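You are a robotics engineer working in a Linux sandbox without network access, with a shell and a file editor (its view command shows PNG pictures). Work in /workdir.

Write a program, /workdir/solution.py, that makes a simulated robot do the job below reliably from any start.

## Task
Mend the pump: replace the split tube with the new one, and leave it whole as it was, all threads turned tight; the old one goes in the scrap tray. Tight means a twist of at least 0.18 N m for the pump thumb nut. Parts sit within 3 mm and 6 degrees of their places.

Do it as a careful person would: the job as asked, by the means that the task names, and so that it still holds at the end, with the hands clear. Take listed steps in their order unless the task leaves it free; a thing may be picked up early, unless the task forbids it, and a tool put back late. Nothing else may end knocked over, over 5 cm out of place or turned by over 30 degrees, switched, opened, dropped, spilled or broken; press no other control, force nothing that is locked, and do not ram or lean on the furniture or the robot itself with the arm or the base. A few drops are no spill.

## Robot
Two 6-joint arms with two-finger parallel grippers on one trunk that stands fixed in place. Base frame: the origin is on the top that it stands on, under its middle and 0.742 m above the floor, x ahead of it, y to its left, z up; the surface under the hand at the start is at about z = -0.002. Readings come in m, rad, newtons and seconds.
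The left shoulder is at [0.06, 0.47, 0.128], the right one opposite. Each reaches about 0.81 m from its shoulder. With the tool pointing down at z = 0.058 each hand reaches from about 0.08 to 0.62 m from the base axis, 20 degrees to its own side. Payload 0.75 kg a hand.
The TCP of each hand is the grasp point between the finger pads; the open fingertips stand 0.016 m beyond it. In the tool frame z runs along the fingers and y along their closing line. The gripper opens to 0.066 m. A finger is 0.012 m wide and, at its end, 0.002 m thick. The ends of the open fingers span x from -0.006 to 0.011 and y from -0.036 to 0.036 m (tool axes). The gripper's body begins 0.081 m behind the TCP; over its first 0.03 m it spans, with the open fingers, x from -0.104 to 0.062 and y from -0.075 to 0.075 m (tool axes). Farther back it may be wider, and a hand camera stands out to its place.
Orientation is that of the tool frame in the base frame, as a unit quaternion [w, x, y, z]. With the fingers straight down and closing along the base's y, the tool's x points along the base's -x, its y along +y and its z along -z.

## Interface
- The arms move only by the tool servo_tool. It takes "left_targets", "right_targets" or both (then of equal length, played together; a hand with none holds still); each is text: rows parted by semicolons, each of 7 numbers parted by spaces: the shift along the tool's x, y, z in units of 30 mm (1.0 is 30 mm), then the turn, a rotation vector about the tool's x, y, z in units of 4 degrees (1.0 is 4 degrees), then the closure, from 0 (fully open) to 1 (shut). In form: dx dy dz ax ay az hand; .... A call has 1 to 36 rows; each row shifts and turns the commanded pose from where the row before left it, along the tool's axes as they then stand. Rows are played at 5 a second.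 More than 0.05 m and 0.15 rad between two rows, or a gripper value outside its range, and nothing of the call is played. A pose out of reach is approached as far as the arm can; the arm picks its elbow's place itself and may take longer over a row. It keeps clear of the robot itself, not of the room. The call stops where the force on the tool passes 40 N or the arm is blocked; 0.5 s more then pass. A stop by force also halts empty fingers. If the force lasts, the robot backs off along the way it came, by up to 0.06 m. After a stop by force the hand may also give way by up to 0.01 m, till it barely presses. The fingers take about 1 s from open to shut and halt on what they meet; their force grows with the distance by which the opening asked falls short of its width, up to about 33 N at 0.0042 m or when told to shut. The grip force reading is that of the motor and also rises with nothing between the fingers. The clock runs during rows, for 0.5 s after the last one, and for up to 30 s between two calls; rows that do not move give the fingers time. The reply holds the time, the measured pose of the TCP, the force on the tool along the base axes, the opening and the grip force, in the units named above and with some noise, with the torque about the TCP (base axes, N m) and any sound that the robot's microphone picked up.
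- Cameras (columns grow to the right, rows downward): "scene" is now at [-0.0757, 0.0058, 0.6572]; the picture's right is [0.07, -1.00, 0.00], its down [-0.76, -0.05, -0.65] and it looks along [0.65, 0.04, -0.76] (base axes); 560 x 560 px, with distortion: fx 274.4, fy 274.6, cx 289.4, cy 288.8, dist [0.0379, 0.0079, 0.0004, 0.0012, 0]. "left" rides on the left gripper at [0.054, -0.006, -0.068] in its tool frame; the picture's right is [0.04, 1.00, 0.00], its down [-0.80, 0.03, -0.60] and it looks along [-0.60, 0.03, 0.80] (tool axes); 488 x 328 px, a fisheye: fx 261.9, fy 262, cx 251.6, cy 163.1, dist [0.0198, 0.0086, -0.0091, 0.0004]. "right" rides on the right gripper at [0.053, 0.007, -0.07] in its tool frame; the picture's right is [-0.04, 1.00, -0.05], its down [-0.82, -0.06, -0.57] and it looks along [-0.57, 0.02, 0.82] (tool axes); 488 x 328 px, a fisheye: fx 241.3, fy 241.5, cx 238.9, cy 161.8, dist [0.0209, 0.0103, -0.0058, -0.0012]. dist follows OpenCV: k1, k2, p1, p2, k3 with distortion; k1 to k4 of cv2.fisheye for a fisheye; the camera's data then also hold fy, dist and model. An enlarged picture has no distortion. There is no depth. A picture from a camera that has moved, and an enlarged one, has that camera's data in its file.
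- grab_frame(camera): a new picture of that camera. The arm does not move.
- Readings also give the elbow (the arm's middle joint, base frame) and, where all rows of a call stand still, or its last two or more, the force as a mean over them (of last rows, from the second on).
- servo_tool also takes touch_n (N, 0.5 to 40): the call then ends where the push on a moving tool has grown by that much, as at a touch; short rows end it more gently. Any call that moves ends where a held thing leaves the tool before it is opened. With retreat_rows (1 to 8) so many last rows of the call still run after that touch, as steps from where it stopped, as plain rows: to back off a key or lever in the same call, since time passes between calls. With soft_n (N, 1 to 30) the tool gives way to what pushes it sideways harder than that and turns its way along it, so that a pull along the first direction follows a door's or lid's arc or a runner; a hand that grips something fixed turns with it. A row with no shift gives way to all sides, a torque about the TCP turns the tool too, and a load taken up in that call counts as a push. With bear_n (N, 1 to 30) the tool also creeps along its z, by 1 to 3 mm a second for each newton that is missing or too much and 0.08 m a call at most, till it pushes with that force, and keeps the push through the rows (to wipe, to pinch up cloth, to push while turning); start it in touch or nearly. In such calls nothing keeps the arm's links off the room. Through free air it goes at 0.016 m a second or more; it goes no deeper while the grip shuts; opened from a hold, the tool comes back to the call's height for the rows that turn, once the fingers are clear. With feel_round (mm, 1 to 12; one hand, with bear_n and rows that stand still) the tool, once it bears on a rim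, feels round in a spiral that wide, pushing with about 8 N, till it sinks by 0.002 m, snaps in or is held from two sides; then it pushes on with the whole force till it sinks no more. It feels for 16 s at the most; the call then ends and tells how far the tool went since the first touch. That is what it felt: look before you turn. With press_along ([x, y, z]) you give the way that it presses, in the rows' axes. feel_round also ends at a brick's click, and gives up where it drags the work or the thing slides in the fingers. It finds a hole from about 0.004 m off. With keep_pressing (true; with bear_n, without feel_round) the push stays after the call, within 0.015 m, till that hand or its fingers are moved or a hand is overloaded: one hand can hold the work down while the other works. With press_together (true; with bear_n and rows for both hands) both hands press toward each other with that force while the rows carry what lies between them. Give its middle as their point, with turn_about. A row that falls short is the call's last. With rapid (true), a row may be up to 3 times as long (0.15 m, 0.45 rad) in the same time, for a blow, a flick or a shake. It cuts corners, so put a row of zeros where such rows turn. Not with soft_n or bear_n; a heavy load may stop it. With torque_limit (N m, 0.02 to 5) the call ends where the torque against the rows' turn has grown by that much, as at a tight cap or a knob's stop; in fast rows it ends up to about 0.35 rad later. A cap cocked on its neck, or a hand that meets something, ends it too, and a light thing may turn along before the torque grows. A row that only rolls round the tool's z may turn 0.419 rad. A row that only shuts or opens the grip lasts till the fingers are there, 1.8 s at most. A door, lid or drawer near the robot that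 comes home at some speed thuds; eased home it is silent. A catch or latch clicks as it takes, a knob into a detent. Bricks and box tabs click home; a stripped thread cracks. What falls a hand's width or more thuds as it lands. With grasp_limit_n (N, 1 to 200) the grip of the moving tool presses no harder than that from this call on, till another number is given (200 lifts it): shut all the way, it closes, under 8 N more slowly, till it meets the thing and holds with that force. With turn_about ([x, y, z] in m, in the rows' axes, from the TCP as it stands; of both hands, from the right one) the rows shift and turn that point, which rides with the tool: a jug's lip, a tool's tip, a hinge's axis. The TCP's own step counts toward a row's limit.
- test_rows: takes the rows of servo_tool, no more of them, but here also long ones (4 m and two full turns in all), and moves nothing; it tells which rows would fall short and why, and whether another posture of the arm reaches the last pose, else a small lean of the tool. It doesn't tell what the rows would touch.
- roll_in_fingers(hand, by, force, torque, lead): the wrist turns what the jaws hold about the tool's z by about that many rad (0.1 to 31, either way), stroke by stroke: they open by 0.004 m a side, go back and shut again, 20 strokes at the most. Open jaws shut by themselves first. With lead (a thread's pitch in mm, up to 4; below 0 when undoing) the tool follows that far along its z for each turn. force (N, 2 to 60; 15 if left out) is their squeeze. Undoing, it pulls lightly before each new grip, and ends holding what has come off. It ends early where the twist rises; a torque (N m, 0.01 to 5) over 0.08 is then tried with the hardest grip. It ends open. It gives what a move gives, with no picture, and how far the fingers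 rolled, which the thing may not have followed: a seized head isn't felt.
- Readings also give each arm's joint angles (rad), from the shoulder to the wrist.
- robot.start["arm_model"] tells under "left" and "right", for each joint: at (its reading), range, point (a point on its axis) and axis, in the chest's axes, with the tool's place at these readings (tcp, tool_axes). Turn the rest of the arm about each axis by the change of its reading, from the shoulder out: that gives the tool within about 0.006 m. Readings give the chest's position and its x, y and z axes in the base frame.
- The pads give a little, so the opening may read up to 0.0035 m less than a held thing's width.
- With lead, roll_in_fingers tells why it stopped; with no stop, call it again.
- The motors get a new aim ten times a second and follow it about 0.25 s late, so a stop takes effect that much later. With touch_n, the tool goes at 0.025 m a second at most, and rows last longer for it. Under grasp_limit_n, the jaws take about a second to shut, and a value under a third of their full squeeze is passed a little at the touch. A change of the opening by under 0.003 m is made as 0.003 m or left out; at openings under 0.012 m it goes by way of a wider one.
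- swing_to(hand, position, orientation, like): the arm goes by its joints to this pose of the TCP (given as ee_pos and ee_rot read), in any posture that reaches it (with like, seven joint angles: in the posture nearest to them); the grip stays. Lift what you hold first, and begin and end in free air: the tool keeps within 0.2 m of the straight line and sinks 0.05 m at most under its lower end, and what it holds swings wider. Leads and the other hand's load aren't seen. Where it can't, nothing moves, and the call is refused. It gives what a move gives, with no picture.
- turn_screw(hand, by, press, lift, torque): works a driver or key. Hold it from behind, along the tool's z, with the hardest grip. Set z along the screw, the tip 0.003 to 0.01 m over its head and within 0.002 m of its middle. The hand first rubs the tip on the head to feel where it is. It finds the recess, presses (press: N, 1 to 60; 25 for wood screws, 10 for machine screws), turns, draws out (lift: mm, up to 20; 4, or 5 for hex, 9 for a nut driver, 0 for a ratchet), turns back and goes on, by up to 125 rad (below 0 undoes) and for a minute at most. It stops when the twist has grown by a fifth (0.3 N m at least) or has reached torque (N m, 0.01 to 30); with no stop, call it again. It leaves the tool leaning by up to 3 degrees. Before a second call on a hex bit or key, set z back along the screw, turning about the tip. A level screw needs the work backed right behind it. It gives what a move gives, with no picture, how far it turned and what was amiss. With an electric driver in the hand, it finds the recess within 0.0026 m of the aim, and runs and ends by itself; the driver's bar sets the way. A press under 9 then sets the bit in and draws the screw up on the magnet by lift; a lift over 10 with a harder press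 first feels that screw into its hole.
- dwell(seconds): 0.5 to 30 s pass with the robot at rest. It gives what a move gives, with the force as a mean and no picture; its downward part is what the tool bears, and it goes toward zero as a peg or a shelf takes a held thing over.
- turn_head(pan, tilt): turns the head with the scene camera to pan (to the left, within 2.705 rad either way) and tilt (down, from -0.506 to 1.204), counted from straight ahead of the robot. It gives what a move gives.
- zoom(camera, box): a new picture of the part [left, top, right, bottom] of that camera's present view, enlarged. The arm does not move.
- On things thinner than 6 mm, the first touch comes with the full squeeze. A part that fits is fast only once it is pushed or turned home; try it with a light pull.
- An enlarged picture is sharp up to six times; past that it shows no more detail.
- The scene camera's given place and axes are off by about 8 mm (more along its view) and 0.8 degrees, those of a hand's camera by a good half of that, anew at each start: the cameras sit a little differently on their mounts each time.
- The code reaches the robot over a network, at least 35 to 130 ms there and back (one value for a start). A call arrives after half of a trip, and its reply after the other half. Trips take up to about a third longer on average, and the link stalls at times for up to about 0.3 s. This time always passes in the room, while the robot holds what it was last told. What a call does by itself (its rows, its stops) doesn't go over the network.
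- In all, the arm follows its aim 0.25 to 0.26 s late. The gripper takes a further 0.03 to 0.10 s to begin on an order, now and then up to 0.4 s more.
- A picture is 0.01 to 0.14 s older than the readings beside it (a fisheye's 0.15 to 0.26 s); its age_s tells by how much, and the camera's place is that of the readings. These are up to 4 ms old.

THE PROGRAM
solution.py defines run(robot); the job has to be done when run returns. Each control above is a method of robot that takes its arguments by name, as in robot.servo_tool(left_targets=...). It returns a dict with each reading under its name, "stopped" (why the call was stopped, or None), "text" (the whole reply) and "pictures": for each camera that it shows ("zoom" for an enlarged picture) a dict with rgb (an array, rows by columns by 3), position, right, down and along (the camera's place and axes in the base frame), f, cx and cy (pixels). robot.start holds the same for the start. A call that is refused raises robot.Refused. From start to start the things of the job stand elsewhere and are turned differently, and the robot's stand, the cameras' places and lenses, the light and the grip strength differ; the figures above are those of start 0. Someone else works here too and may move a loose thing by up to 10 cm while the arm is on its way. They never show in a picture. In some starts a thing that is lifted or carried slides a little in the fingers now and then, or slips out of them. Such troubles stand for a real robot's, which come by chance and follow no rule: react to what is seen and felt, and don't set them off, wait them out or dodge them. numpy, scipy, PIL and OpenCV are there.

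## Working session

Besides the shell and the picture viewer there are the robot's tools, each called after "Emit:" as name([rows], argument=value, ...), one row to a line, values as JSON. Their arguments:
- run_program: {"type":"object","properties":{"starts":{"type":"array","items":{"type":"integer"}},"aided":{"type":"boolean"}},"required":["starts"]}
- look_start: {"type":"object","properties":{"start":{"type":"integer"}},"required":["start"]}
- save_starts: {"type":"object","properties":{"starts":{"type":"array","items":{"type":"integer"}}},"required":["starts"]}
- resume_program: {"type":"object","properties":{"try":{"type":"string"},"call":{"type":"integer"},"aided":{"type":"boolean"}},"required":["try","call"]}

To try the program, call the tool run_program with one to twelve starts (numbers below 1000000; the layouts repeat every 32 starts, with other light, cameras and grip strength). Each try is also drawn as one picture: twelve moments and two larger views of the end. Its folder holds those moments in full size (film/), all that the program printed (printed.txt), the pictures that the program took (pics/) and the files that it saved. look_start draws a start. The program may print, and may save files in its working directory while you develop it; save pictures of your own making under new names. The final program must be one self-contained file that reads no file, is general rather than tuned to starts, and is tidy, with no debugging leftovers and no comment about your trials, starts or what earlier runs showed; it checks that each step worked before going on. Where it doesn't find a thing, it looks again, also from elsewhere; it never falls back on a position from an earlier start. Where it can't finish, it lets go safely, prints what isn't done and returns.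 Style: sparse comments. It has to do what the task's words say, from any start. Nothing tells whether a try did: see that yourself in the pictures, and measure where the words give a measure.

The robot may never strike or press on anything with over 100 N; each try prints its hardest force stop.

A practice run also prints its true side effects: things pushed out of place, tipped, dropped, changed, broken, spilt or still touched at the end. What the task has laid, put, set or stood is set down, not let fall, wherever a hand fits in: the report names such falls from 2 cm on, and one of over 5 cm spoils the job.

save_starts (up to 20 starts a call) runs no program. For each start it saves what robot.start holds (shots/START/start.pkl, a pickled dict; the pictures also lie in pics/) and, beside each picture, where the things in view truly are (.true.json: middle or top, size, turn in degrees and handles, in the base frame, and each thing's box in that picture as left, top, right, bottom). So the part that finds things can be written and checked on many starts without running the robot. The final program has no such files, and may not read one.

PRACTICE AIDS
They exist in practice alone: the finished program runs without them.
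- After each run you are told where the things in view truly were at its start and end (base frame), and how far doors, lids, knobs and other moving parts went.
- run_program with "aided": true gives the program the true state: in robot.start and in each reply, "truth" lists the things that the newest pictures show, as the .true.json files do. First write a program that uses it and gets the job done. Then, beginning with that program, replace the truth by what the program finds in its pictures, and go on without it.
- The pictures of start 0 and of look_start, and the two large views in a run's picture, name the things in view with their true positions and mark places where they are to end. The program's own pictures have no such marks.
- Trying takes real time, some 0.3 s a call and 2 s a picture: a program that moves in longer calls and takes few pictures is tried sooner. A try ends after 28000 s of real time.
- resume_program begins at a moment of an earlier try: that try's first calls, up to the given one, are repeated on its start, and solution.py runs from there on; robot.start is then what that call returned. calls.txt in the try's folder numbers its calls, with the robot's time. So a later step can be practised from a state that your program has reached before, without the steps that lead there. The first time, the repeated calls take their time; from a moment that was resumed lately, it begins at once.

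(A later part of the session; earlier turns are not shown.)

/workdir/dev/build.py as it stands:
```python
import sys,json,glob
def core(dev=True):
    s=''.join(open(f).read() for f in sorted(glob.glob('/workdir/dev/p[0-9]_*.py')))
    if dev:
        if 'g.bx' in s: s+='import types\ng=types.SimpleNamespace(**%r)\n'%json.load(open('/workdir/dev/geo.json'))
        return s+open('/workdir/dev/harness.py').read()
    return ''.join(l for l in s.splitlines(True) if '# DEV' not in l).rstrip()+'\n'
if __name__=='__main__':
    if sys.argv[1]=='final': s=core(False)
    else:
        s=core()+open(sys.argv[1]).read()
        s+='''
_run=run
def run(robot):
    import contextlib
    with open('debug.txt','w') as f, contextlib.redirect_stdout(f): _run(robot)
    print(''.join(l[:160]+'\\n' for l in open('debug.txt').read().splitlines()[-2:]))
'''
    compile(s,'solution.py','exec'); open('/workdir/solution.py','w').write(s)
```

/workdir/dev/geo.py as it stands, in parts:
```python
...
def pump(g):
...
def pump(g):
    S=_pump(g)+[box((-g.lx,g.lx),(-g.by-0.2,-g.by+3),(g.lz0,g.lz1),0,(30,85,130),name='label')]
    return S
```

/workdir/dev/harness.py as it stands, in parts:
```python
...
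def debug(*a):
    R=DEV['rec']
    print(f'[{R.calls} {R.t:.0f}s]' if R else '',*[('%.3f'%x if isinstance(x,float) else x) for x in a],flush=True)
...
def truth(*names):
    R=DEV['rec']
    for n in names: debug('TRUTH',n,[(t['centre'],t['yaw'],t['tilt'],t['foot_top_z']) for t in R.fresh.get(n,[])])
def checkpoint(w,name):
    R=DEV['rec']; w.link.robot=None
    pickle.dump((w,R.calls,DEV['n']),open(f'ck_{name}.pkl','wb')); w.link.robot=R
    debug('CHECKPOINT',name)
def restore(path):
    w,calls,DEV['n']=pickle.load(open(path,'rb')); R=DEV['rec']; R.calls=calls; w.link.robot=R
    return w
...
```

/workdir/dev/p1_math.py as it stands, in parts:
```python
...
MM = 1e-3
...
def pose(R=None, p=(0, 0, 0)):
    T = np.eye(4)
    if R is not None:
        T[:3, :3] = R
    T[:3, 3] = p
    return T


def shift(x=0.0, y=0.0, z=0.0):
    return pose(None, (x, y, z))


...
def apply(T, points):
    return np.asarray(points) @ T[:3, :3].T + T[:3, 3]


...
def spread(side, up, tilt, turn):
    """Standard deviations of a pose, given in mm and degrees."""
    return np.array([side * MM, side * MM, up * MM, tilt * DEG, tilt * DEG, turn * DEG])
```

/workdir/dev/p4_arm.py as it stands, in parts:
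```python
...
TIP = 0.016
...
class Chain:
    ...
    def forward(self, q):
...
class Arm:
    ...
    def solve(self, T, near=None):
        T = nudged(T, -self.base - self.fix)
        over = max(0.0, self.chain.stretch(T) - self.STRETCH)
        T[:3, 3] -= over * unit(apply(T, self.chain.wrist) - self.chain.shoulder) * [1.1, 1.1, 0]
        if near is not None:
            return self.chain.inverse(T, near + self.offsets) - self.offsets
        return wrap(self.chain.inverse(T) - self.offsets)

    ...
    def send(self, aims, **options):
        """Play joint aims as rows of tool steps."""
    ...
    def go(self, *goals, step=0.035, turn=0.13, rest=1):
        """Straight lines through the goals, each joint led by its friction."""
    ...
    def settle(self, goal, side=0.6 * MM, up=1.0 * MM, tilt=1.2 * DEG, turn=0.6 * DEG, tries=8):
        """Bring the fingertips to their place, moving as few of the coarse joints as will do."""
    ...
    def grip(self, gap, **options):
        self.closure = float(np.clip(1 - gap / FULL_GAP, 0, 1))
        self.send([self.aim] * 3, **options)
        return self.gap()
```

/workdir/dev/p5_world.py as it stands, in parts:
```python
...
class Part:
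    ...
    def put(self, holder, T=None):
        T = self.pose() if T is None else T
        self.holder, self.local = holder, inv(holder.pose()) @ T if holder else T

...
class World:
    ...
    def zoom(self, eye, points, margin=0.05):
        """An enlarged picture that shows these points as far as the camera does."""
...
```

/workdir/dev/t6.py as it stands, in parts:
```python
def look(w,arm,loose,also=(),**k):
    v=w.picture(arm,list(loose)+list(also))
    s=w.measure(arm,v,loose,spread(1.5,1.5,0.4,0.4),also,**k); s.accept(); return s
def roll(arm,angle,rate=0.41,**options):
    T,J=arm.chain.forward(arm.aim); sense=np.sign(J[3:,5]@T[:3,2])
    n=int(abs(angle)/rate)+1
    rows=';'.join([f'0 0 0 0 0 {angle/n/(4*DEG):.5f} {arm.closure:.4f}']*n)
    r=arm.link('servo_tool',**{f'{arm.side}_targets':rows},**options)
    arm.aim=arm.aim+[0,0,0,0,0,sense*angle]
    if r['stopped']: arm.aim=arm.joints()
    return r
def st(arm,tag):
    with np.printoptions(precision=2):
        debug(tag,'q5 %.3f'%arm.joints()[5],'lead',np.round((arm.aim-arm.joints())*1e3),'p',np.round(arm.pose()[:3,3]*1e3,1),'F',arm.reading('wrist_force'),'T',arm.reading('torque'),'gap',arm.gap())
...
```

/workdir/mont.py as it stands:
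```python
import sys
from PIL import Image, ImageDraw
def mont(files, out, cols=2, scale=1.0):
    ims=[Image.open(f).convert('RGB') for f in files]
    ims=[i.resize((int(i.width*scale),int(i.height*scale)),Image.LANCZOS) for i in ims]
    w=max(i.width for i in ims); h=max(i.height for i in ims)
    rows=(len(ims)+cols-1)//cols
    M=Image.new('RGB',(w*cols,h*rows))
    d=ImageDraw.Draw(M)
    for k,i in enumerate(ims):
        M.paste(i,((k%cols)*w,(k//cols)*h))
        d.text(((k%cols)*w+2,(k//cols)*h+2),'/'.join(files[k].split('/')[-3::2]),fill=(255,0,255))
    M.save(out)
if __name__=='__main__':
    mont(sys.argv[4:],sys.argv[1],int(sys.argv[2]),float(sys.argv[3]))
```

View /tmp/m.png

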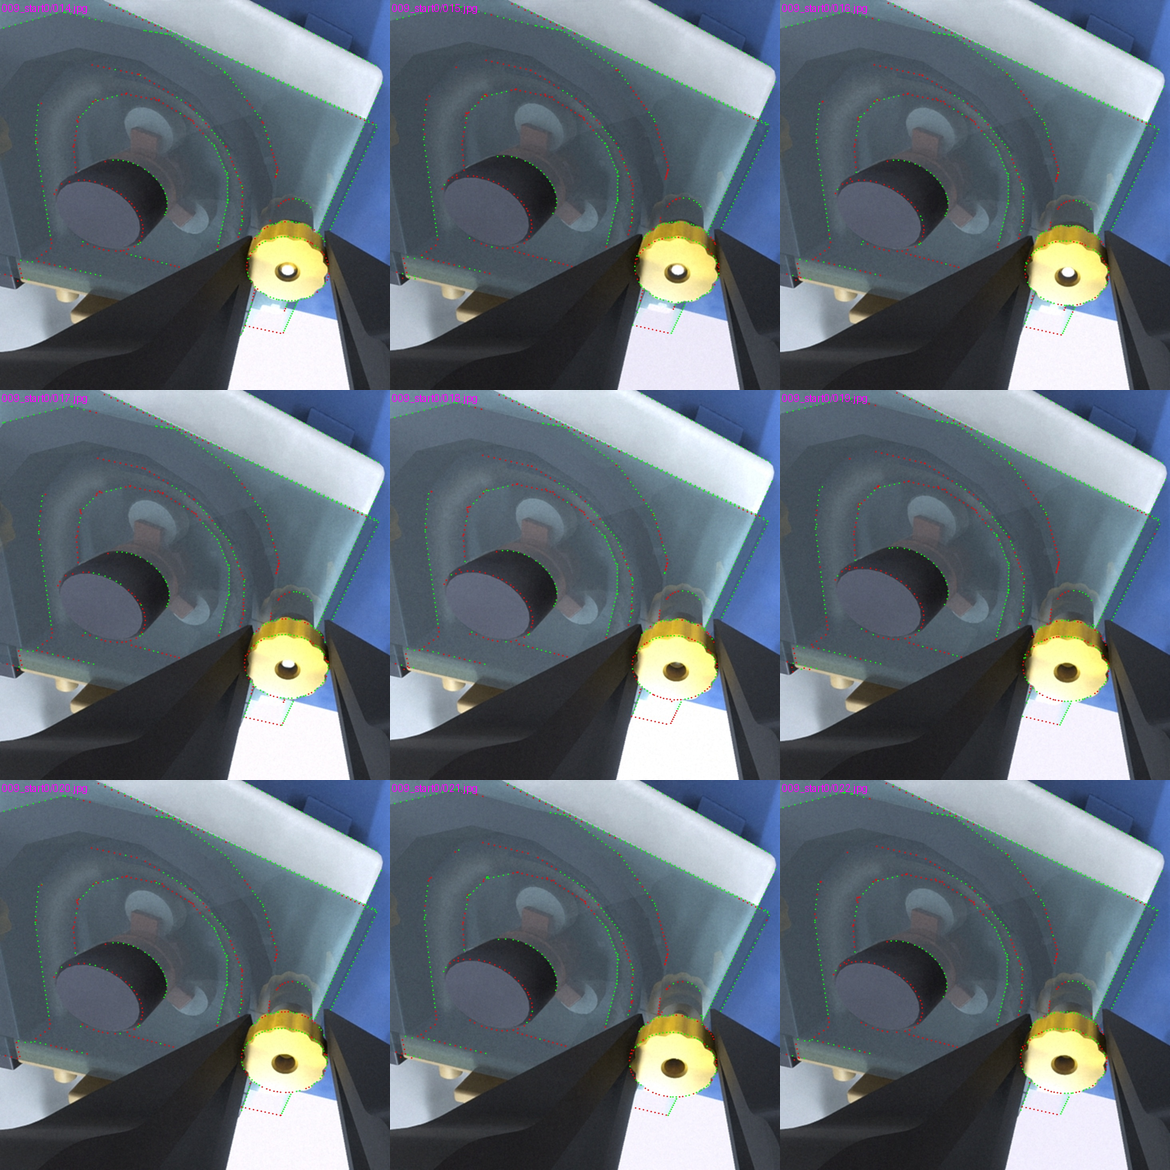

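```bash
cd /workdir && tail -2 runs/009_start0/calls.txt; sed -n 1,14p dev/t6.py > dev/t7.py && cat >> dev/t7.py <<'EOF'
def trial(R):
    w=restore('/workdir/runs/009_start0/ck_s8.pkl')
    nut=w.nuts[1]; arm=w.right
    L=lambda: look(w,arm,{w.pump:spread(2,.01,.01,1),nut:spread(.5,3,1,.1)},[w.cover,w.old,w.nuts[0]])
    st(arm,'start'); T0=arm.pose(); nut.put(arm)
    for h in (3,6,12,22):
        arm.go(shift(z=h*MM)@T0,step=0.003); st(arm,f'up {h}')
        L(); truth('pump thumb nut')
        w.zoom(arm,apply(w.pump.pose()@w.seats[nut],[(x,y,z) for x in(-.012,.012) for y in(-.012,.012) for z in (0,0.02+h*MM)]))
    checkpoint(w,'lifted')
    arm.go(shift(z=10*MM)@T0,step=0.003); arm.settle(shift(z=9*MM)@T0); st(arm,'over')
    arm.go(shift(z=-2*MM)@T0,step=0.002); st(arm,'down'); L(); truth('pump thumb nut')
    for i in range(10):
        r=roll(arm,5.6,rate=0.3,torque_limit=0.15); st(arm,'done')
        L(); truth('pump thumb nut')
        checkpoint(w,f't{i}')
        if r['stopped']: break
        arm.grip(0.034); 
        roll(arm,-5.6); st(arm,'back')
        arm.grip(0); st(arm,'shut')
    print(r['text'])
    for i in range(2):
        arm.send([arm.aim]*3); st(arm,'still')
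    for i in range(8):
        roll(arm,0.03); st(arm,'more')
    L(); truth('pump thumb nut')
EOF
python3 dev/build.py dev/t7.py
```

```text
85 144.6 s servo_tool
86 144.7 s zoom
```

Emit:
resume_program(try="009_start0", call=86, aided=true)

```text
start 0: the program ran to its end; ended at 184 s after 40 calls; force stops 0; side effects: pump cover is still touched; pump nut1 is still touched; picture: runs/010_start0/film.png
truly, at the start (base frame, m): pump rotor middle [0.316, 0.021, 0.068], turned -77.0 degrees; new tube middle [0.318, 0.197, 0.024], turned -75.0 degrees; pump cover middle [0.312, 0.02, 0.088], turned -77.0 degrees; pump thumb nut middle [0.3, 0.071, 0.09], turned -77.0 degrees; pump thumb nut middle [0.324, -0.03, 0.091], turned 3.0 degrees; split tube middle [0.296, 0.017, 0.075], turned -77.0 degrees; scrap tray top [0.396, -0.193, 0.013], turned 95.0 degrees; detergent pump middle [0.312, 0.021, 0.053], turned -77.0 degrees; scrap tray middle [0.396, -0.193, 0.021], turned 95.0 degrees; detergent pump board middle [0.33, 0.025, 0.009], turned -77.0 degrees; detergent pump leaflet middle [0.597, 0.032, 0.13], turned -77.0 degrees
truly, at the end (base frame, m): pump rotor middle [0.316, 0.021, 0.068], turned -78.0 degrees; new tube middle [0.318, 0.197, 0.024], turned -75.0 degrees; pump cover middle [0.311, 0.02, 0.088], turned -78.0 degrees; pump thumb nut middle [0.301, 0.071, 0.09], turned -78.0 degrees; pump thumb nut middle [0.323, -0.03, 0.096], turned 74.0 degrees; split tube middle [0.295, 0.017, 0.075], turned -78.0 degrees; scrap tray top [0.396, -0.193, 0.013], turned 95.0 degrees; detergent pump middle [0.312, 0.02, 0.054], turned -78.0 degrees; detergent pump board middle [0.33, 0.025, 0.009], turned -77.0 degrees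; scrap tray middle [0.396, -0.193, 0.021], turned 95.0 degrees; detergent pump leaflet middle [0.597, 0.032, 0.13], turned -77.0 degrees
[126 184s] TRUTH pump thumb nut [([0.301, 0.071, 0.09], -78.0, 0, [0.083, 0.097]), ([0.323, -0.03, 0.096], 74.0, 0, [0.089, 0.103])]
[126 184s] real time 94 cpu 2
```

```bash
cd /workdir && grep -v -e CHECK -e settle -e '^left' runs/010_start0/debug.txt | cut -c1-200; ls runs/010_start0/pics; 
```

```text
[86 145s] start q5 -2.790 lead [ -1.  -0.   2.   2.  -1. -10.] p [325.9 -27.4 103.7] F [-1.7, -2.4, 0.6] T [0.08, -0.06, -0.05] gap 0.025
[87 146s] up 3 q5 -2.797 lead [ -2. -13.  -7.   6.   6.  -3.] p [326.4 -27.4 105.2] F [2.2, 5.1, 0.4] T [-0.08, 0.1, -0.05] gap 0.025
[88 146s] fit 23 right 0.65 cam [-0.2 -0.   1.4 -0.4  0.1  0.1] pump 0.69 [ 0.1  0.3 -0.   0.   0.  -0.5] right nut 0.59 [ 0.1  0.  -0.1  0.   0.  -0. ] cover 0.76  split tube 0.47  left nut 0.00 
[88 146s] TRUTH pump thumb nut [([0.301, 0.071, 0.09], -78.0, 0, [0.083, 0.097]), ([0.323, -0.03, 0.098], 3.0, 1, [0.091, 0.105])]
[90 148s] up 6 q5 -2.788 lead [ -5. -18. -12.   9.   7.   4.] p [325.9 -28.2 107. ] F [1.0, 1.7, -4.0] T [0.04, -0.08, 0.15] gap 0.025
[91 148s] fit 24 right 0.64 cam [-0.1 -0.   1.3 -0.4  0.1  0. ] pump 0.68 [-0.   0.2 -0.   0.   0.  -0.1] right nut 0.57 [-0.   0.   0.1 -0.  -0.  -0. ] cover 0.76  split tube 0.46  left nut 0.00 
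[91 148s] TRUTH pump thumb nut [([0.301, 0.071, 0.09], -78.0, 0, [0.083, 0.097]), ([0.323, -0.031, 0.1], 3.0, 1, [0.093, 0.107])]
[93 150s] up 12 q5 -2.787 lead [ -6. -14. -18.   5.   7.   1.] p [325.  -29.1 113.7] F [-0.8, -0.3, -6.1] T [0.05, -0.05, -0.01] gap 0.025
[94 150s] fit 25 right 0.62 cam [-0.   0.1  1.2 -0.4 -0.1  0. ] pump 0.66 [ 0.2 -0.  -0.  -0.   0.  -0.1] right nut 0.47 [-0.   0.1  0.  -0.1 -0.  -0. ] cover 0.78  split tube 0.46  left nut 0.00 
[94 150s] TRUTH pump thumb nut [([0.301, 0.071, 0.09], -78.0, 0, [0.083, 0.097]), ([0.322, -0.032, 0.107], 3.0, 1, [0.1, 0.114])]
[96 152s] up 22 q5 -2.787 lead [ -6.  -1. -19.   5.  12.  -5.] p [325.5 -28.3 122.1] F [-4.0, -6.6, -4.3] T [0.01, -0.11, -0.01] gap 0.025
[97 152s] fit 26 right 0.63 cam [-0.   0.   1.3 -0.4 -0.2  0. ] pump 0.65 [ 0.  0. -0. -0.  0. -0.] right nut 0.47 [-0.1 -0.1  0.2  0.1 -0.1  0. ] cover 0.81  split tube 0.51  left nut 0.17 
[97 152s] TRUTH pump thumb nut [([0.301, 0.071, 0.09], -78.0, 0, [0.083, 0.097]), ([0.323, -0.031, 0.115], 3.0, 1, [0.108, 0.122])]
[106 160s] over q5 -2.789 lead [ -4. -12.  -4.   4.  -2.  -7.] p [326.2 -27.7 112.8] F [-0.4, 1.3, -1.3] T [-0.07, -0.01, -0.13] gap 0.025
[107 162s] down q5 -2.794 lead [ 1. 10.  5.  1. -0. -2.] p [326.5 -27.2 105.1] F [-0.8, 1.4, 3.6] T [-0.09, 0.09, -0.01] gap 0.025
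[108 162s] fit 27 right 0.64 cam [ 0.  -0.1  1.4 -0.4  0.1 -0. ] pump 0.70 [-0.1  0.  -0.   0.   0.   0.2] right nut 0.56 [ 0.  -0.  -0.1  0.1 -0.1 -0. ] cover 0.72  split tube 0.45  left nut 0.00 
[108 162s] TRUTH pump thumb nut [([0.301, 0.071, 0.09], -78.0, 0, [0.083, 0.097]), ([0.324, -0.03, 0.098], 3.0, 0, [0.091, 0.105])]
[109 167s] done q5 2.794 lead [ 3.  7.  3.  1.  1. 10.] p [327.2 -28.  102.9] F [4.1, 5.7, 4.5] T [-0.07, 0.19, 0.14] gap 0.025
[110 167s] fit 28 right 0.57 cam [-0.4 -0.   0.6  0.3 -0.3  0. ] pump 0.79 [ 0.1  0.7 -0.  -0.  -0.  -0. ] right nut 0.80 [-0.  -0.   0.2  0.  -0.1 -0. ] cover 0.75  split tube 0.26  left nut 0.00 
[110 167s] TRUTH pump thumb nut [([0.301, 0.071, 0.09], -77.0, 0, [0.083, 0.097]), ([0.324, -0.03, 0.096], 43.0, 0, [0.089, 0.103])]
[112 172s] back q5 -2.780 lead [  4.   7.   2.   6.   7. -16.] p [328.6 -28.  101.9] F [2.8, 4.4, 5.6] T [0.06, 0.1, -0.1] gap 0.034
[113 173s] shut q5 -2.791 lead [ 2.  7.  1.  0.  7. -5.] p [326.4 -26.9 101.7] F [-0.6, -3.5, 0.3] T [0.52, 0.1, -0.01] gap 0.024
[114 174s] STOPPED servo_tool stopped in row 2 (right hand): the torque grew by the amount asked; the commanded pose is now the measured one
[114 174s] REPLY servo_tool {'stopped in row 2 (right hand)': 'the torque grew by the amount asked; the commanded pose is now the measured one'}
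[114 174s] done q5 -2.744 lead [0. 0. 0. 0. 0. 0.] p [327.7 -26.7 101.6] F [1.9, 5.2, -1.6] T [0.07, -0.21, -0.63] gap 0.024
[115 174s] fit 29 right 0.60 cam [ 0.3 -0.   1.5 -0.5  0.3 -0.2] pump 0.66 [-0.1 -0.6 -0.   0.   0.   1.1] right nut 0.48 [ 0.1 -0.1  1.7  0.2  0.  -0. ] cover 0.67  split tube 0.44  left nut 0.00 
[115 174s] TRUTH pump thumb nut [([0.3, 0.071, 0.09], -77.0, 0, [0.083, 0.097]), ([0.324, -0.03, 0.096], 85.0, 0, [0.089, 0.103])]
time_s: 174.2
right_ee_pos: [0.3283, -0.0254, 0.0992]
right_ee_rot: [0.039, 0.94, 0.336, 0.037]
right_wrist_force: [1.9, 5.2, -1.6]
right_torque: [0.07, -0.21, -0.63]
right_finger_gap: 0.024
right_grasp_force: 33.6
right_joint angles: [1.07, 0.613, 0.0, 1.096, -0.11, 1.429, -2.744]
right_elbow: [0.1659, -0.276, 0.3389]
right joints allow a turn about the tool's z of: [5.76, -0.175]
chest position: [0.0, -0.0, 0.128]
chest axes: [[1.0, 0.0, 0.0], [0.0, 1.0, 0.0], [0.0, 0.0, 1.0]]
head pan, tilt: [0.068, 0.86]
stopped in row 2 (right hand): the torque grew by the amount asked; the commanded pose is now the measured one
[116 176s] still q5 -2.750 lead [-0. -0.  0.  1. -0.  5.] p [328.5 -26.7 102.5] F [1.0, 3.1, -2.0] T [0.21, -0.26, -0.51] gap 0.024
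[117 177s] still q5 -2.751 lead [-0. -0.  0.  1. -0.  7.] p [328.5 -26.7 102.5] F [0.5, 3.0, -2.1] T [0.14, -0.21, -0.48] gap 0.024
[118 178s] more q5 -2.749 lead [-0. -0.  0. -0. -2. 34.] p [328.3 -26.9 102.5] F [-3.2, -5.0, -3.6] T [0.34, -0.44, 0.19] gap 0.024
[119 179s] more q5 -2.735 lead [-3.  1. -1.  1. -2. 51.] p [327.1 -26.4 102.7] F [3.4, 4.3, 2.0] T [0.32, -0.03, 0.76] gap 0.024
[120 179s] more q5 -2.709 lead [-3.  0.  0.  2. -2. 55.] p [327.2 -26.4 102.7] F [2.9, 0.9, 1.2] T [0.48, 0.14, 0.87] gap 0.024
[121 180s] more q5 -2.686 lead [-3. -0.  1.  2. -4. 62.] p [327.2 -26.6 102.7] F [0.8, -2.0, 1.7] T [0.64, 0.19, 0.93] gap 0.024
[122 181s] more q5 -2.656 lead [-3. -0.  1.  2. -4. 62.] p [327.2 -26.7 102.7] F [0.1, -4.2, 0.5] T [0.7, 0.27, 0.98] gap 0.024
[123 182s] more q5 -2.625 lead [-3.  0.  0.  2. -4. 61.] p [327.2 -26.7 102.7] F [0.0, -4.1, 0.2] T [0.68, 0.32, 0.92] gap 0.024
[124 183s] more q5 -2.597 lead [-3.  0.  0.  3. -4. 62.] p [327.2 -26.7 102.7] F [2.5, 0.5, 0.8] T [0.6, 0.26, 0.91] gap 0.024
[125 184s] more q5 -2.564 lead [-3. -0.  1.  2. -4. 60.] p [327.2 -26.7 102.7] F [-0.6, -3.6, 0.2] T [0.67, 0.24, 0.92] gap 0.024
[126 184s] fit 30 right 0.61 cam [ 0.3 -0.1  1.4 -0.5  0.5  0.2] pump 0.62 [-0.4 -0.4 -0.   0.   0.  -1.2] right nut 0.53 [ 0.1 -0.1 -0.   0.2 -0.   0. ] cover 0.72  split tube 0.44  left nut 0.00 
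[126 184s] TRUTH pump thumb nut [([0.301, 0.071, 0.09], -78.0, 0, [0.083, 0.097]), ([0.323, -0.03, 0.096], 74.0, 0, [0.089, 0.103])]
[126 184s] real time 94 cpu 2
111_zoom.json
111_zoom.png
113_zoom.json
113_zoom.png
114_zoom.json
114_zoom.png
116_zoom.json
116_zoom.png
117_zoom.json
117_zoom.png
119_zoom.json
119_zoom.png
120_zoom.json
120_zoom.png
122_zoom.json
122_zoom.png
123_zoom.json
123_zoom.png
135_zoom.json
135_zoom.png
137_zoom.json
137_zoom.png
143_zoom.json
143_zoom.png
155_zoom.json
155_zoom.png
```

```bash
cd /workdir && python3 mont.py /tmp/m.png 3 1 runs/010_start0/pics/{117,120,123}_zoom.png
```

```text
(no output)
```

View /tmp/m.png

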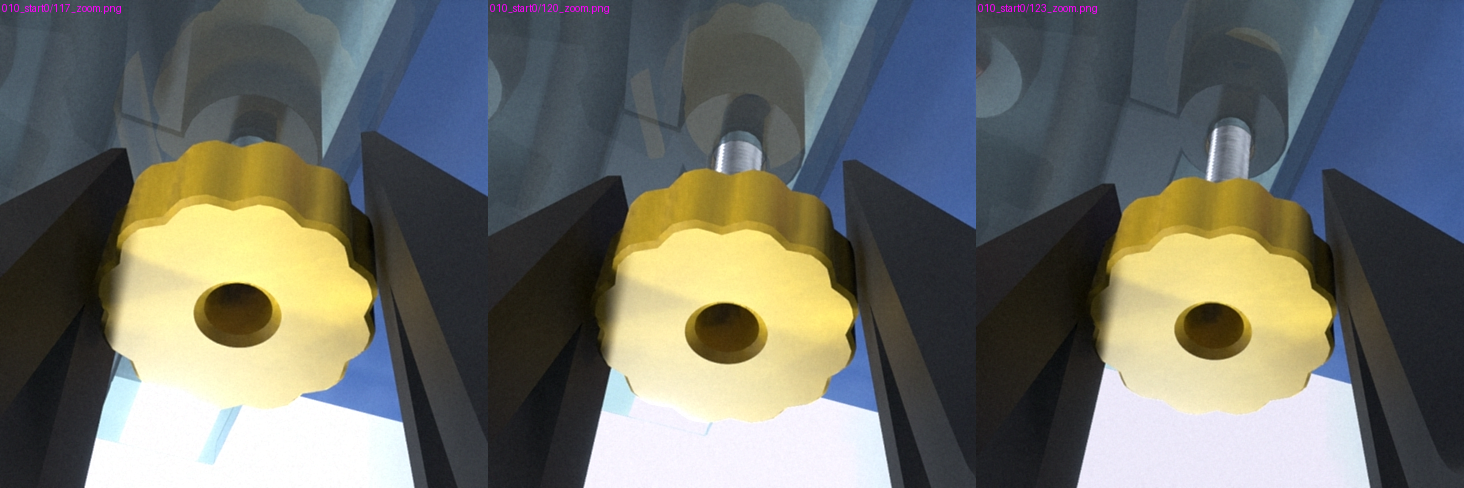

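```bash
cd /workdir && sed -n 1,14p dev/t6.py > dev/t7.py && cat >> dev/t7.py <<'EOF'
def trial(R):
    w=restore('/workdir/runs/009_start0/ck_s8.pkl')
    nut=w.nuts[1]; arm=w.right
    def L():
        look(w,arm,{w.pump:spread(2,.01,.01,1),nut:spread(.1,3,.1,.1)},[w.cover,w.old,w.nuts[0]]); debug('nut height',nut.local[2,3]/w.mm); truth('pump thumb nut')
    st(arm,'start')
    def trim():
        goal=nut.pose()[:3,3]+[0,0,5.5*MM+TIP]
        e=goal-arm.pose()[:3,3]
        J=arm.chain.forward(arm.aim)[1]
        arm.send([arm.aim+np.linalg.solve(J,np.r_[e*[.5,.5,.9],0,0,0])])
    for i in range(11):
        arm.grip(0.034); 
        roll(arm,-2.8-arm.aim[5]); trim(); st(arm,'back')
        arm.grip(0,grasp_limit_n=10); st(arm,'shut')
        checkpoint(w,f't{i}')
        r=roll(arm,5.6,rate=0.3,torque_limit=0.08); st(arm,'done')
        L()
        if r['stopped']: break
    checkpoint(w,f'snug')
    arm.grip(0.034); roll(arm,-1-arm.aim[5]); trim(); L(); arm.grip(0,grasp_limit_n=200)
    for i in range(40):
        r=roll(arm,0.03); st(arm,'more')
        if i%8==7: L()
EOF
python3 dev/build.py dev/t7.py
```

```text
(no output)
```

Emit:
resume_program(try="009_start0", call=86, aided=true)

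```text
start 0: the program ran to its end; ended at 314 s after 104 calls; force stops 0; side effects: pump nut1 is still touched; picture: runs/011_start0/film.png
truly, at the start (base frame, m): pump rotor middle [0.316, 0.021, 0.068], turned -77.0 degrees; new tube middle [0.318, 0.197, 0.024], turned -75.0 degrees; pump cover middle [0.312, 0.02, 0.088], turned -77.0 degrees; pump thumb nut middle [0.3, 0.071, 0.09], turned -77.0 degrees; pump thumb nut middle [0.324, -0.03, 0.091], turned 3.0 degrees; split tube middle [0.296, 0.017, 0.075], turned -77.0 degrees; scrap tray top [0.396, -0.193, 0.013], turned 95.0 degrees; detergent pump middle [0.312, 0.021, 0.053], turned -77.0 degrees; scrap tray middle [0.396, -0.193, 0.021], turned 95.0 degrees; detergent pump board middle [0.33, 0.025, 0.009], turned -77.0 degrees; detergent pump leaflet middle [0.597, 0.032, 0.13], turned -77.0 degrees
truly, at the end (base frame, m): pump rotor middle [0.316, 0.021, 0.068], turned -78.0 degrees; new tube middle [0.317, 0.197, 0.024], turned -75.0 degrees; pump cover middle [0.311, 0.02, 0.088], turned -78.0 degrees; pump thumb nut middle [0.301, 0.071, 0.09], turned -78.0 degrees; pump thumb nut middle [0.323, -0.031, 0.09], turned 49.0 degrees; split tube middle [0.295, 0.017, 0.075], turned -78.0 degrees; scrap tray top [0.396, -0.193, 0.013], turned 95.0 degrees; detergent pump middle [0.312, 0.02, 0.053], turned -78.0 degrees; detergent pump board middle [0.33, 0.024, 0.009], turned -77.0 degrees; scrap tray middle [0.396, -0.193, 0.021], turned 95.0 degrees; detergent pump leaflet middle [0.597, 0.032, 0.13], turned -77.0 degrees
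[190 314s] TRUTH pump thumb nut [([0.301, 0.071, 0.09], -78.0, 0, [0.083, 0.097]), ([0.323, -0.031, 0.09], 49.0, 0, [0.083, 0.097])]
[190 314s] real time 306 cpu 3
```

```bash
cd /workdir && grep -v -e settle -e ' fit ' -e 'shut q5' runs/011_start0/debug.txt | sed 's/TRUTH pump thumb nut .([^)]*), //' | cut -c1-170
```

```text
[86 145s] start q5 -2.790 lead [ -1.  -0.   2.   2.  -1. -10.] p [325.9 -27.4 103.7] F [-1.7, -2.4, 0.6] T [0.08, -0.06, -0.05] gap 0.025
[89 148s] back q5 -2.798 lead [-1. -6. -8.  2.  1. -5.] p [324.7 -29.2 106.8] F [-3.4, -6.4, -4.0] T [0.09, -0.05, -0.09] gap 0.035
[90 150s] CHECKPOINT t0
[91 156s] done q5 2.792 lead [ 1. -6.  2.  4. -2.  5.] p [327.  -28.6 109.6] F [-3.0, -6.8, -2.8] T [0.0, -0.1, 0.08] gap 0.025
[92 156s] nut height 31.294
[92 156s] ([0.323, -0.03, 0.099], 44.0, 1, [0.092, 0.106])]
[95 162s] back q5 -2.796 lead [ 3. -8. -6.  4.  0. -5.] p [326.  -29.8 112.6] F [-3.1, -6.7, -4.6] T [0.07, 0.0, -0.09] gap 0.034
[96 164s] CHECKPOINT t1
[97 172s] done q5 2.790 lead [  3. -10.  -0.   2.  -2.   9.] p [326.1 -28.9 113.3] F [-0.4, -2.6, -0.2] T [0.09, -0.05, 0.09] gap 0.025
[98 172s] nut height 28.534
[98 172s] ([0.323, -0.031, 0.096], 90.0, 0, [0.089, 0.103])]
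[101 178s] back q5 -2.796 lead [  2. -10.  -1.   2.   2.  -4.] p [326.3 -28.1 113. ] F [1.8, 4.1, -1.2] T [0.07, 0.0, -0.04] gap 0.034
[102 180s] CHECKPOINT t2
[103 185s] done q5 2.795 lead [  3. -10.  -1.   3.   2.   5.] p [326.7 -28.5 113. ] F [3.2, 5.7, -0.3] T [-0.07, 0.13, 0.08] gap 0.025
[104 185s] nut height 27.477
[104 185s] ([0.323, -0.031, 0.095], 134.0, 0, [0.088, 0.102])]
[107 191s] back q5 -2.791 lead [ 3. -8. -2.  4. -0. -9.] p [326.8 -28.7 113.4] F [-1.9, -2.5, -2.4] T [0.08, -0.03, -0.09] gap 0.034
[108 192s] CHECKPOINT t3
[109 199s] done q5 2.793 lead [ 1. -8. -2.  5.  1.  8.] p [326.4 -28.1 113.4] F [1.8, -0.7, 0.3] T [0.02, -0.06, 0.15] gap 0.025
[110 199s] nut height 26.713
[110 199s] ([0.323, -0.031, 0.094], 178.0, 0, [0.087, 0.101])]
[113 205s] back q5 -2.794 lead [  0. -10.   6.   2.   2.  -6.] p [326.8 -26.4 113.3] F [4.9, 9.8, 1.4] T [-0.04, 0.05, -0.11] gap 0.034
[114 207s] CHECKPOINT t4
[115 214s] done q5 2.794 lead [  1. -10.   1.   4.   6.   6.] p [327.1 -27.2 111.6] F [0.5, -1.4, -0.6] T [0.09, 0.04, 0.12] gap 0.025
[116 214s] nut height 25.926
[116 214s] ([0.323, -0.031, 0.093], -139.0, 0, [0.086, 0.1])]
[119 220s] back q5 -2.790 lead [  0. -10.   1.   4.  -5. -10.] p [326.  -28.8 111.5] F [-2.3, -4.2, -1.9] T [-0.05, 0.02, -0.14] gap 0.034
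[120 222s] CHECKPOINT t5
[121 228s] done q5 2.793 lead [ 1. -9.  1.  4.  1.  7.] p [326.8 -28.  111.6] F [0.0, -1.4, 0.6] T [-0.04, -0.13, 0.17] gap 0.025
[122 228s] nut height 25.033
[122 228s] ([0.323, -0.031, 0.093], -98.0, 0, [0.086, 0.099])]
[125 234s] back q5 -2.789 lead [  0. -10.   6.   1.  -0. -11.] p [326.4 -27.3 111.4] F [1.2, 2.5, -0.5] T [-0.06, 0.1, -0.1] gap 0.034
[126 236s] CHECKPOINT t6
[127 244s] done q5 2.794 lead [ 0. -7. -0.  1.  9.  6.] p [326.6 -27.  111.1] F [-0.8, -1.4, -1.3] T [-0.1, 0.1, 0.11] gap 0.025
[128 244s] nut height 24.117
[128 244s] ([0.323, -0.031, 0.092], -57.0, 0, [0.085, 0.099])]
[131 250s] back q5 -2.795 lead [-2. -7.  6.  1.  3. -6.] p [326.3 -26.7 111. ] F [3.4, 7.4, 2.0] T [-0.04, 0.06, -0.06] gap 0.035
[132 252s] CHECKPOINT t7
[133 258s] done q5 2.793 lead [-1. -7.  4.  1.  5.  7.] p [326.9 -27.  110.4] F [1.8, 0.8, 1.3] T [-0.02, 0.09, 0.13] gap 0.025
[134 258s] nut height 23.481
[134 258s] ([0.323, -0.031, 0.091], -18.0, 0, [0.084, 0.098])]
[137 264s] back q5 -2.791 lead [-0. -6. 10.  5. -7. -8.] p [326.6 -28.4 110.8] F [0.2, -0.7, -0.7] T [-0.05, -0.04, -0.13] gap 0.034
[138 266s] CHECKPOINT t8
[139 273s] STOPPED servo_tool stopped in row 17 (right hand): the torque grew by the amount asked; the commanded pose is now the measured one
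[139 273s] REPLY servo_tool {'stopped in row 17 (right hand)': 'the torque grew by the amount asked; the commanded pose is now the measured one'}
[139 273s] done q5 1.979 lead [0. 0. 0. 0. 0. 0.] p [325.8 -27.1 109.9] F [-1.2, -2.8, -0.2] T [-0.07, -0.04, -0.15] gap 0.025
[140 273s] nut height 22.749
[140 273s] ([0.323, -0.031, 0.09], 72.0, 0, [0.083, 0.097])]
[140 273s] CHECKPOINT snug
[144 277s] nut height 22.249
[144 277s] ([0.323, -0.031, 0.09], 72.0, 0, [0.083, 0.097])]
[146 280s] more q5 -0.983 lead [-1. -1.  5.  4. -3. 13.] p [326.5 -27.5 109. ] F [-1.7, -3.5, 0.2] T [0.12, 0.12, 0.25] gap 0.025
[147 281s] more q5 -0.962 lead [-1. -0.  4.  4. -2. 22.] p [326.5 -27.5 109. ] F [0.3, -1.9, 0.0] T [-0.14, 0.05, 0.3] gap 0.025
[148 282s] more q5 -0.932 lead [-1. -1.  5.  3. -3. 22.] p [326.5 -27.5 109. ] F [-0.9, -2.1, -0.5] T [-0.01, -0.03, 0.33] gap 0.025
[149 282s] more q5 -0.897 lead [-1. -0.  4.  4. -2. 18.] p [326.6 -27.5 109. ] F [3.6, 5.6, 2.2] T [-0.2, 0.26, 0.32] gap 0.025
[150 283s] more q5 -0.873 lead [-1. -1.  4.  3. -3. 24.] p [326.4 -27.5 108.9] F [4.4, 6.9, 2.9] T [-0.19, 0.24, 0.28] gap 0.025
[151 284s] more q5 -0.840 lead [-1.  0.  3.  3. -0. 20.] p [326.5 -27.2 108.9] F [3.9, 7.3, 4.2] T [-0.19, 0.25, 0.37] gap 0.025
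[152 285s] more q5 -0.812 lead [-1.  0.  3.  2.  0. 23.] p [326.4 -27.1 108.9] F [3.5, 5.6, 3.8] T [-0.09, -0.08, 0.4] gap 0.025
[153 286s] more q5 -0.780 lead [-2.  0.  3.  4.  1. 21.] p [326.3 -27.  108.9] F [6.0, 11.3, 5.7] T [-0.16, 0.18, 0.35] gap 0.025
[154 286s] nut height 22.058
[154 286s] ([0.323, -0.031, 0.09], 62.0, 0, [0.083, 0.097])]
[155 287s] more q5 -0.748 lead [-2.  1.  3.  4.  2. 19.] p [326.1 -26.8 109. ] F [-0.3, 0.5, -0.1] T [0.14, -0.07, 0.32] gap 0.025
[156 288s] more q5 -0.717 lead [-2.  1.  2.  4.  1. 17.] p [326.1 -27.  109. ] F [3.5, 7.1, 1.9] T [-0.14, 0.0, 0.31] gap 0.025
[157 289s] more q5 -0.691 lead [-2.  0.  3.  4.  0. 21.] p [326.1 -27.1 109. ] F [1.7, 3.7, 0.5] T [-0.06, -0.02, 0.36] gap 0.025
[158 289s] more q5 -0.660 lead [-1.  1.  3.  2.  1. 20.] p [326.2 -26.9 109.1] F [5.2, 8.1, 3.0] T [-0.08, 0.03, 0.33] gap 0.025
[159 290s] more q5 -0.632 lead [-1.  0.  3.  3.  0. 22.] p [326.2 -27.1 109. ] F [0.1, -1.5, 0.5] T [0.14, 0.0, 0.4] gap 0.025
[160 291s] more q5 -0.606 lead [-1.  0.  3.  3. -0. 26.] p [326.1 -27.2 109. ] F [2.8, 2.9, 2.1] T [-0.08, -0.03, 0.42] gap 0.025
[161 292s] more q5 -0.576 lead [-1.  0.  3.  2.  0. 27.] p [326.2 -27.1 109. ] F [4.8, 4.4, 0.6] T [0.01, 0.08, 0.46] gap 0.025
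[162 293s] more q5 -0.547 lead [-1.  0.  3.  2.  0. 27.] p [326.2 -27.2 109. ] F [3.5, 3.6, 0.3] T [-0.13, -0.04, 0.44] gap 0.025
[163 293s] nut height 22.222
[163 293s] ([0.323, -0.031, 0.09], 59.0, 0, [0.083, 0.097])]
[164 294s] more q5 -0.518 lead [-1.  1.  3.  2.  1. 29.] p [326.3 -26.8 108.8] F [5.9, 7.1, 2.8] T [-0.12, 0.09, 0.5] gap 0.025
[165 295s] more q5 -0.485 lead [-1.  1.  3.  2.  0. 25.] p [326.3 -26.9 108.8] F [5.1, 6.0, 2.7] T [0.07, -0.06, 0.51] gap 0.024
[166 296s] more q5 -0.459 lead [-1.  1.  3.  2.  0. 29.] p [326.3 -26.9 108.8] F [5.4, 7.3, 2.9] T [-0.08, -0.03, 0.49] gap 0.024
[167 296s] more q5 -0.422 lead [-1.  1.  3.  3.  0. 22.] p [326.3 -26.9 108.7] F [6.1, 9.6, 4.8] T [-0.12, 0.2, 0.54] gap 0.024
[168 297s] more q5 -0.400 lead [-1.  0.  3.  3.  0. 30.] p [326.4 -26.9 108.7] F [3.2, 4.5, 2.4] T [-0.05, -0.03, 0.58] gap 0.024
[169 298s] more q5 -0.365 lead [-1.  0.  3.  3.  1. 25.] p [326.5 -26.8 108.7] F [2.8, 2.2, 1.9] T [-0.02, -0.05, 0.48] gap 0.024
[170 299s] more q5 -0.338 lead [-0.  1.  3.  2.  1. 29.] p [326.5 -26.9 108.8] F [2.2, 3.4, 0.9] T [-0.11, 0.02, 0.5] gap 0.024
[171 300s] more q5 -0.307 lead [-0.  0.  3.  2.  0. 27.] p [326.5 -27.  108.7] F [2.3, 4.1, 0.9] T [-0.09, 0.08, 0.46] gap 0.024
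[172 300s] nut height 21.975
[172 300s] ([0.323, -0.031, 0.09], 52.0, 0, [0.083, 0.097])]
[173 301s] more q5 -0.275 lead [-0.  1.  2.  2.  1. 25.] p [326.4 -27.  108.3] F [6.0, 10.6, 6.5] T [-0.08, 0.29, 0.37] gap 0.024
[174 302s] more q5 -0.242 lead [-0.  1.  2.  2.  1. 22.] p [326.4 -27.  108.3] F [1.8, 3.2, 1.3] T [0.1, 0.04, 0.34] gap 0.024
[175 303s] more q5 -0.213 lead [-0.  1.  2.  2. -0. 24.] p [326.4 -27.3 108.4] F [-3.4, -7.9, -0.6] T [0.18, -0.06, 0.34] gap 0.024
[176 303s] more q5 -0.179 lead [-0.  1.  2.  3. -0. 19.] p [326.4 -27.3 108.3] F [3.8, 5.1, 1.6] T [-0.1, 0.24, 0.39] gap 0.024
[177 304s] more q5 -0.154 lead [ 0.  1.  2.  2.  0. 24.] p [326.4 -27.2 108.3] F [1.3, 1.4, -0.3] T [0.12, -0.01, 0.32] gap 0.025
[178 305s] more q5 -0.121 lead [ 0.  2. -1.  2.  3. 22.] p [326.4 -27.3 108.3] F [1.3, 0.0, -0.5] T [0.13, 0.04, 0.4] gap 0.024
[179 306s] more q5 -0.097 lead [-0.  1.  1.  3. -0. 27.] p [326.3 -27.4 108.3] F [-0.1, -2.4, 0.4] T [0.01, -0.09, 0.46] gap 0.024
[180 307s] more q5 -0.067 lead [-0.  1.  2.  3. -2. 27.] p [326.2 -27.5 108.3] F [3.5, 5.1, 3.5] T [0.07, 0.07, 0.51] gap 0.024
[181 307s] nut height 22.309
[181 307s] ([0.323, -0.031, 0.09], 51.0, 0, [0.083, 0.097])]
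[182 308s] more q5 -0.037 lead [-1.  1.  2.  3. -3. 27.] p [326.1 -27.8 108.3] F [4.0, 4.1, 3.2] T [0.12, 0.09, 0.56] gap 0.025
[183 309s] more q5 -0.007 lead [-1.  1.  2.  4. -4. 27.] p [326.  -27.9 108.3] F [3.3, 4.1, 4.7] T [0.12, 0.1, 0.62] gap 0.025
[184 310s] more q5 0.021 lead [-0.  1.  2.  4. -5. 30.] p [326.2 -28.3 108.4] F [3.1, 4.8, 4.9] T [0.13, 0.13, 0.59] gap 0.025
[185 311s] more q5 0.051 lead [-1.  1.  2.  5. -6. 29.] p [326.1 -28.5 108.4] F [3.6, 4.4, 3.6] T [0.11, 0.18, 0.59] gap 0.025
[186 312s] more q5 0.089 lead [-1.  1.  2.  5. -7. 21.] p [325.9 -28.6 108.4] F [-0.4, -2.0, 2.9] T [0.1, 0.12, 0.58] gap 0.025
[187 312s] more q5 0.118 lead [-2.  2. -0.  6. -6. 22.] p [325.5 -28.7 108.4] F [5.8, 8.0, 6.4] T [-0.14, 0.17, 0.55] gap 0.025
[188 313s] more q5 0.143 lead [-2.  2. -0.  5. -7. 28.] p [325.3 -28.8 108.4] F [4.7, 4.4, 5.6] T [0.08, 0.07, 0.57] gap 0.025
[189 314s] more q5 0.178 lead [-1.  2. -1.  4. -8. 22.] p [325.  -29.  108.4] F [2.8, 5.4, 6.4] T [0.11, -0.07, 0.33] gap 0.025
[190 314s] nut height 22.316
[190 314s] ([0.323, -0.031, 0.09], 49.0, 0, [0.083, 0.097])]
[190 314s] real time 306 cpu 3
```

```bash
cd /workdir && python3 - <<'EOF'
import pickle
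s=pickle.load(open('shots/0/start.pkl','rb'))
for side in ('left','right'):
    m=s['arm_model'][side]; print(side,m['range'],m['axis'],m['point'])
EOF
cat dev/bundle.py; sed -n 1,30p dev/geo.py; python3 mont.py /tmp/m.png 2 1 runs/011_start0/film/0[36]_*.png
```

```text
left [[-3.05433, 3.05433], [-1.81514, 1.22173], [0.0, 0.0], [0.03491, 3.10669], [-3.05433, 3.05433], [-1.8326, 2.19911], [-3.05433, 3.05433]] [[0.0, 0.0, -1.0], [0.7721, 0.6355, 0.0], [0.0, 0.0, 0.0], [0.7721, 0.6355, 0.0], [-0.6333, 0.7695, -0.0821], [0.7722, 0.6354, -0.0005], [0.0155, -0.018, 0.9997]] [[0.06, 0.47, -0.048], [0.06, 0.47, 0.0], [0.06, 0.47, 0.0], [0.1283, 0.387, 0.2864], [0.255, 0.233, 0.3028], [0.3183, 0.1561, 0.311], [0.3167, 0.158, 0.2063]]
right [[-3.05433, 3.05433], [-1.81514, 1.22173], [0.0, 0.0], [0.03491, 3.10669], [-3.05433, 3.05433], [-1.8326, 2.19911], [-3.05433, 3.05433]] [[0.0, 0.0, 1.0], [-0.7974, 0.6035, 0.0], [0.0, 0.0, 0.0], [-0.7974, 0.6035, 0.0], [0.5942, 0.7851, 0.1747], [-0.7973, 0.6036, -0.0007], [-0.0149, -0.0208, -0.9997]] [[0.06, -0.47, -0.048], [0.06, -0.47, 0.0], [0.06, -0.47, 0.0], [0.1596, -0.3384, 0.2575], [0.2785, -0.1813, 0.2925], [0.3379, -0.1028, 0.3099], [0.3363, -0.105, 0.2052]]
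from geo import *
import geo
np.set_printoptions(precision=2,suppress=True,linewidth=170)
def spec(d,g):
    if d['kind']=='fingers': return fingers(g,d['gap'])
    return getattr(geo,d['kind'])(g)
def bundle(data,names,stages,spec=spec,prior=2.0,save=True):
    g0=dict(GEO)
    for d in data: d['v']=View(d['p'])
    groups={}
    for d in data: groups.setdefault(d['id'],[]).append(d)
    for ds in groups.values():
        for d in ds: d['T']=ds[0]['T']
    for reach,blur in stages:
        m=len(names); A=np.eye(m)/prior**2; b=np.array([g0[n]-GEO[n] for n in names])/prior**2; keep=[]; sc=[]
        cache={}
        for gid,ds in groups.items():
            H=np.zeros((6+m,6+m)); r=np.zeros(6+m)
            for d in ds:
                key=(d['kind'],d['s'],d.get('gap'),d.get('key'))
                if key not in cache:
                    sp=spec(d,G(GEO)); cache[key]=(sp,solids(sp,d['s']),[spec(d,G({**GEO,n:GEO[n]+0.01})) for n in names])
                sp,S,pert=cache[key]; v=d['v']; T=d['T']
                E=edges(v,[(S,T)]+d.get('extra',[]),[0]); uv,n=project(v,E,[T])
                off,seen=match(v,E,uv,n,reach,blur); v.cache={}
                J=[((project(v,E,[twist(e*1e-5)@T])[0]-uv)*n).sum(1)/1e-5 for e in np.eye(6)]
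                si=E['tag'][:,0].astype(int); ei=E['tag'][:,1].astype(int); t=E['tag'][:,2:3]
                for sp2 in pert:
                    dP=np.zeros_like(E['P'])
                    for j in np.unique(si):
                        dv=(np.array(sp2[j][0])-np.array(sp[j][0]))*1e-3*d['s']; dr=(sp2[j][1]-sp[j][1])*1e-3*d['s']
                        if not dv.any() and not dr: continue
                        k=si==j; e=S[j].ends[ei[k]]
                        dP[k]=dv[e[:,0]]*(1-t[k])+dv[e[:,1]]*t[k]
                        if dr: dP[k]+=dr*unit(E['P'][k]-(S[j].v[e[:,0]]*(1-t[k])+S[j].v[e[:,1]]*t[k]))
                    J.append(((v.px(app(T,E['P']+dP))-uv)*n).sum(1)/0.01)
                J=np.array(J).T; w=E['w']*seen/(1+(off/(0.5*reach))**2)**2*0.2
                H+=J.T@(w[:,None]*J); r+=J.T@(w*off)
                E['good']=seen*(np.abs(off)<1.2); d['E']=E; sc.append(score(E))
            if 'M' in ds[0]:
                W=np.diag(1/np.r_[[.003]*3,[.005]*3]**2); H[:6,:6]+=W; r[:6]-=W@untwist(ds[0]['T']@ds[0]['M'])
            else: H[:6,:6]+=np.eye(6)*100
            K=np.linalg.inv(H[:6,:6]); A+=H[6:,6:]-H[6:,:6]@K@H[:6,6:]; b+=r[6:]-H[6:,:6]@K@r[:6]; keep.append((ds,K,H,r))
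        dg=np.linalg.solve(A,b)
        for n,x in zip(names,dg): GEO[n]=round(GEO[n]+float(x),3)
        for ds,K,H,r in keep:
            T=twist(K@(r[:6]-H[:6,6:]@dg))@ds[0]['T']
            for d in ds: d['T']=T
        print(reach,'score %.3f'%np.mean(sc),'step %.2f'%np.abs(dg).max(),end='; ')
    sd=np.sqrt(np.diag(np.linalg.inv(A)))
    print('\n'+' '.join('%s=%.2f(%.2f)'%(n,GEO[n],s) for n,s in zip(names,sd)))
    if save: json.dump(GEO,open('/workdir/dev/geo.json','w'))
    return sc
from vis import *
import json,os
GEO=dict(bx=65,by=60,bh=50,br=3,wi=35,wo=42,wh=19,wy=-42,ci=40.7,co=45,cy=-60,ch=19,wr=0.5,sx=17,sy0=-60,sy1=-56,sh=8,
 stud=52,pr=7,ph=19.5,str=2.5,sth=39,
 cx=63,cyf=-47,cyb=47,ct=4,kr=10,kh=19.5,krr=1.2,cz=19.5,
 nr=12.6,nh=14,n0=4,nc=8,nrr=0.8,nz=23.5,nhole=3.6,
 tx=40,ty0=-55,ty1=-43,th=18,tr=1,ax=15,ay0=-53,ay1=-47,ah=30,ux=30,uz=9,ur=4.2,uy=0,zr=3.5,zy=-69,zz=9,zx=30,
 rr=16,rro=6,rh=12,hr=9,hh=17,kx=43,ky=40,kw=10,kd=8,kz=11)
if os.path.exists('/workdir/dev/geo.json'): GEO.update(json.load(open('/workdir/dev/geo.json')))
GREY,DARK,BLUE,YELLOW,WHITE,CREAM,TAN,GLASS=(215,215,220),(62,62,74),(62,92,160),(255,235,80),(245,245,248),(250,245,225),(205,175,125),(70,90,98)
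class G:
    def __init__(s,d): s.__dict__.update(d)
def pump(g):
    S=[box((-g.bx,g.bx),(-g.by,g.by),(-g.bh,0),g.br,GREY,name='body'),
       box((-g.sx,g.sx),(g.sy0,g.sy1),(-g.wr,g.sh),g.wr,DARK,name='stop')]
    for m in (-1,1):
        S+=[box((m*g.wi,m*g.wo),(g.wy,1),(-g.wr,g.wh),g.wr,DARK,name='wall'),box((m*g.ci,m*g.co),(g.cy,g.wy+1),(-g.wr,g.ch),g.wr,DARK,name='cheek'),
            rod((m*g.stud,0,0),(m*g.stud,0,g.ph),g.pr,0.3,DARK,name='post'),rod((m*g.stud,0,g.ph),(m*g.stud,0,g.sth),g.str,0.5,(170,170,175),n=12,weight=0,name='stud')]
    for k in range(8):
        S.append(([(r*np.cos(a),r*np.sin(a),z) for a in (k*np.pi/8,(k+1)*np.pi/8) for r in (g.wi,g.wo) for z in (0,g.wh)],0,DARK,dict(name='arc')))
    return S
def board(g): return [box((-334,334),(-103,139),(-g.bh-11,-g.bh),0.5,BLUE,weight=0)]
def cover(g): return [box((-g.cx,g.cx),(g.cyf,g.cyb),(0,g.ct),0,GLASS,alpha=0.62,name='plate'),rod((0,0,g.ct-g.krr),(0,0,g.kh),g.kr,g.krr,(58,56,72),name='knob')]
def nut(g): return [rod((0,0,g.n0),(0,0,g.nh),g.nr,g.nrr,YELLOW,name='nut'),rod((0,0,0),(0,0,g.n0),g.nc,0,YELLOW,weight=0.3,name='collar')]
def tube(g,bar=WHITE,hose=CREAM,w=1):
    S=[box((-g.tx,g.tx),(g.ty0,g.ty1),(0,g.th),g.tr,bar,name='bar'),box((-g.ax,g.ax),(g.ay0,g.ay1),(g.th-g.tr,g.ah),g.tr,bar,name='tab')]
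    path=[(g.ux,g.ty1,g.uz)]+[(g.ux*np.cos(a),g.uy+g.ux*np.sin(a),g.uz) for a in np.arange(9)*np.pi/8]+[(-g.ux,g.ty1,g.uz)]
    S+=[rod(a,b,g.ur,0,hose,n=12,weight=w,name='hose') for a,b in zip(path,path[1:])]
    return S+[rod((m*g.zx,g.ty0,g.zz),(m*g.zx,g.zy,g.zz),g.zr,0.5,bar,n=12,name='nozzle') for m in (-1,1)]
def moved(specs,d): return [(np.array(p)+d,r,c,k) for p,r,c,k in specs]
```

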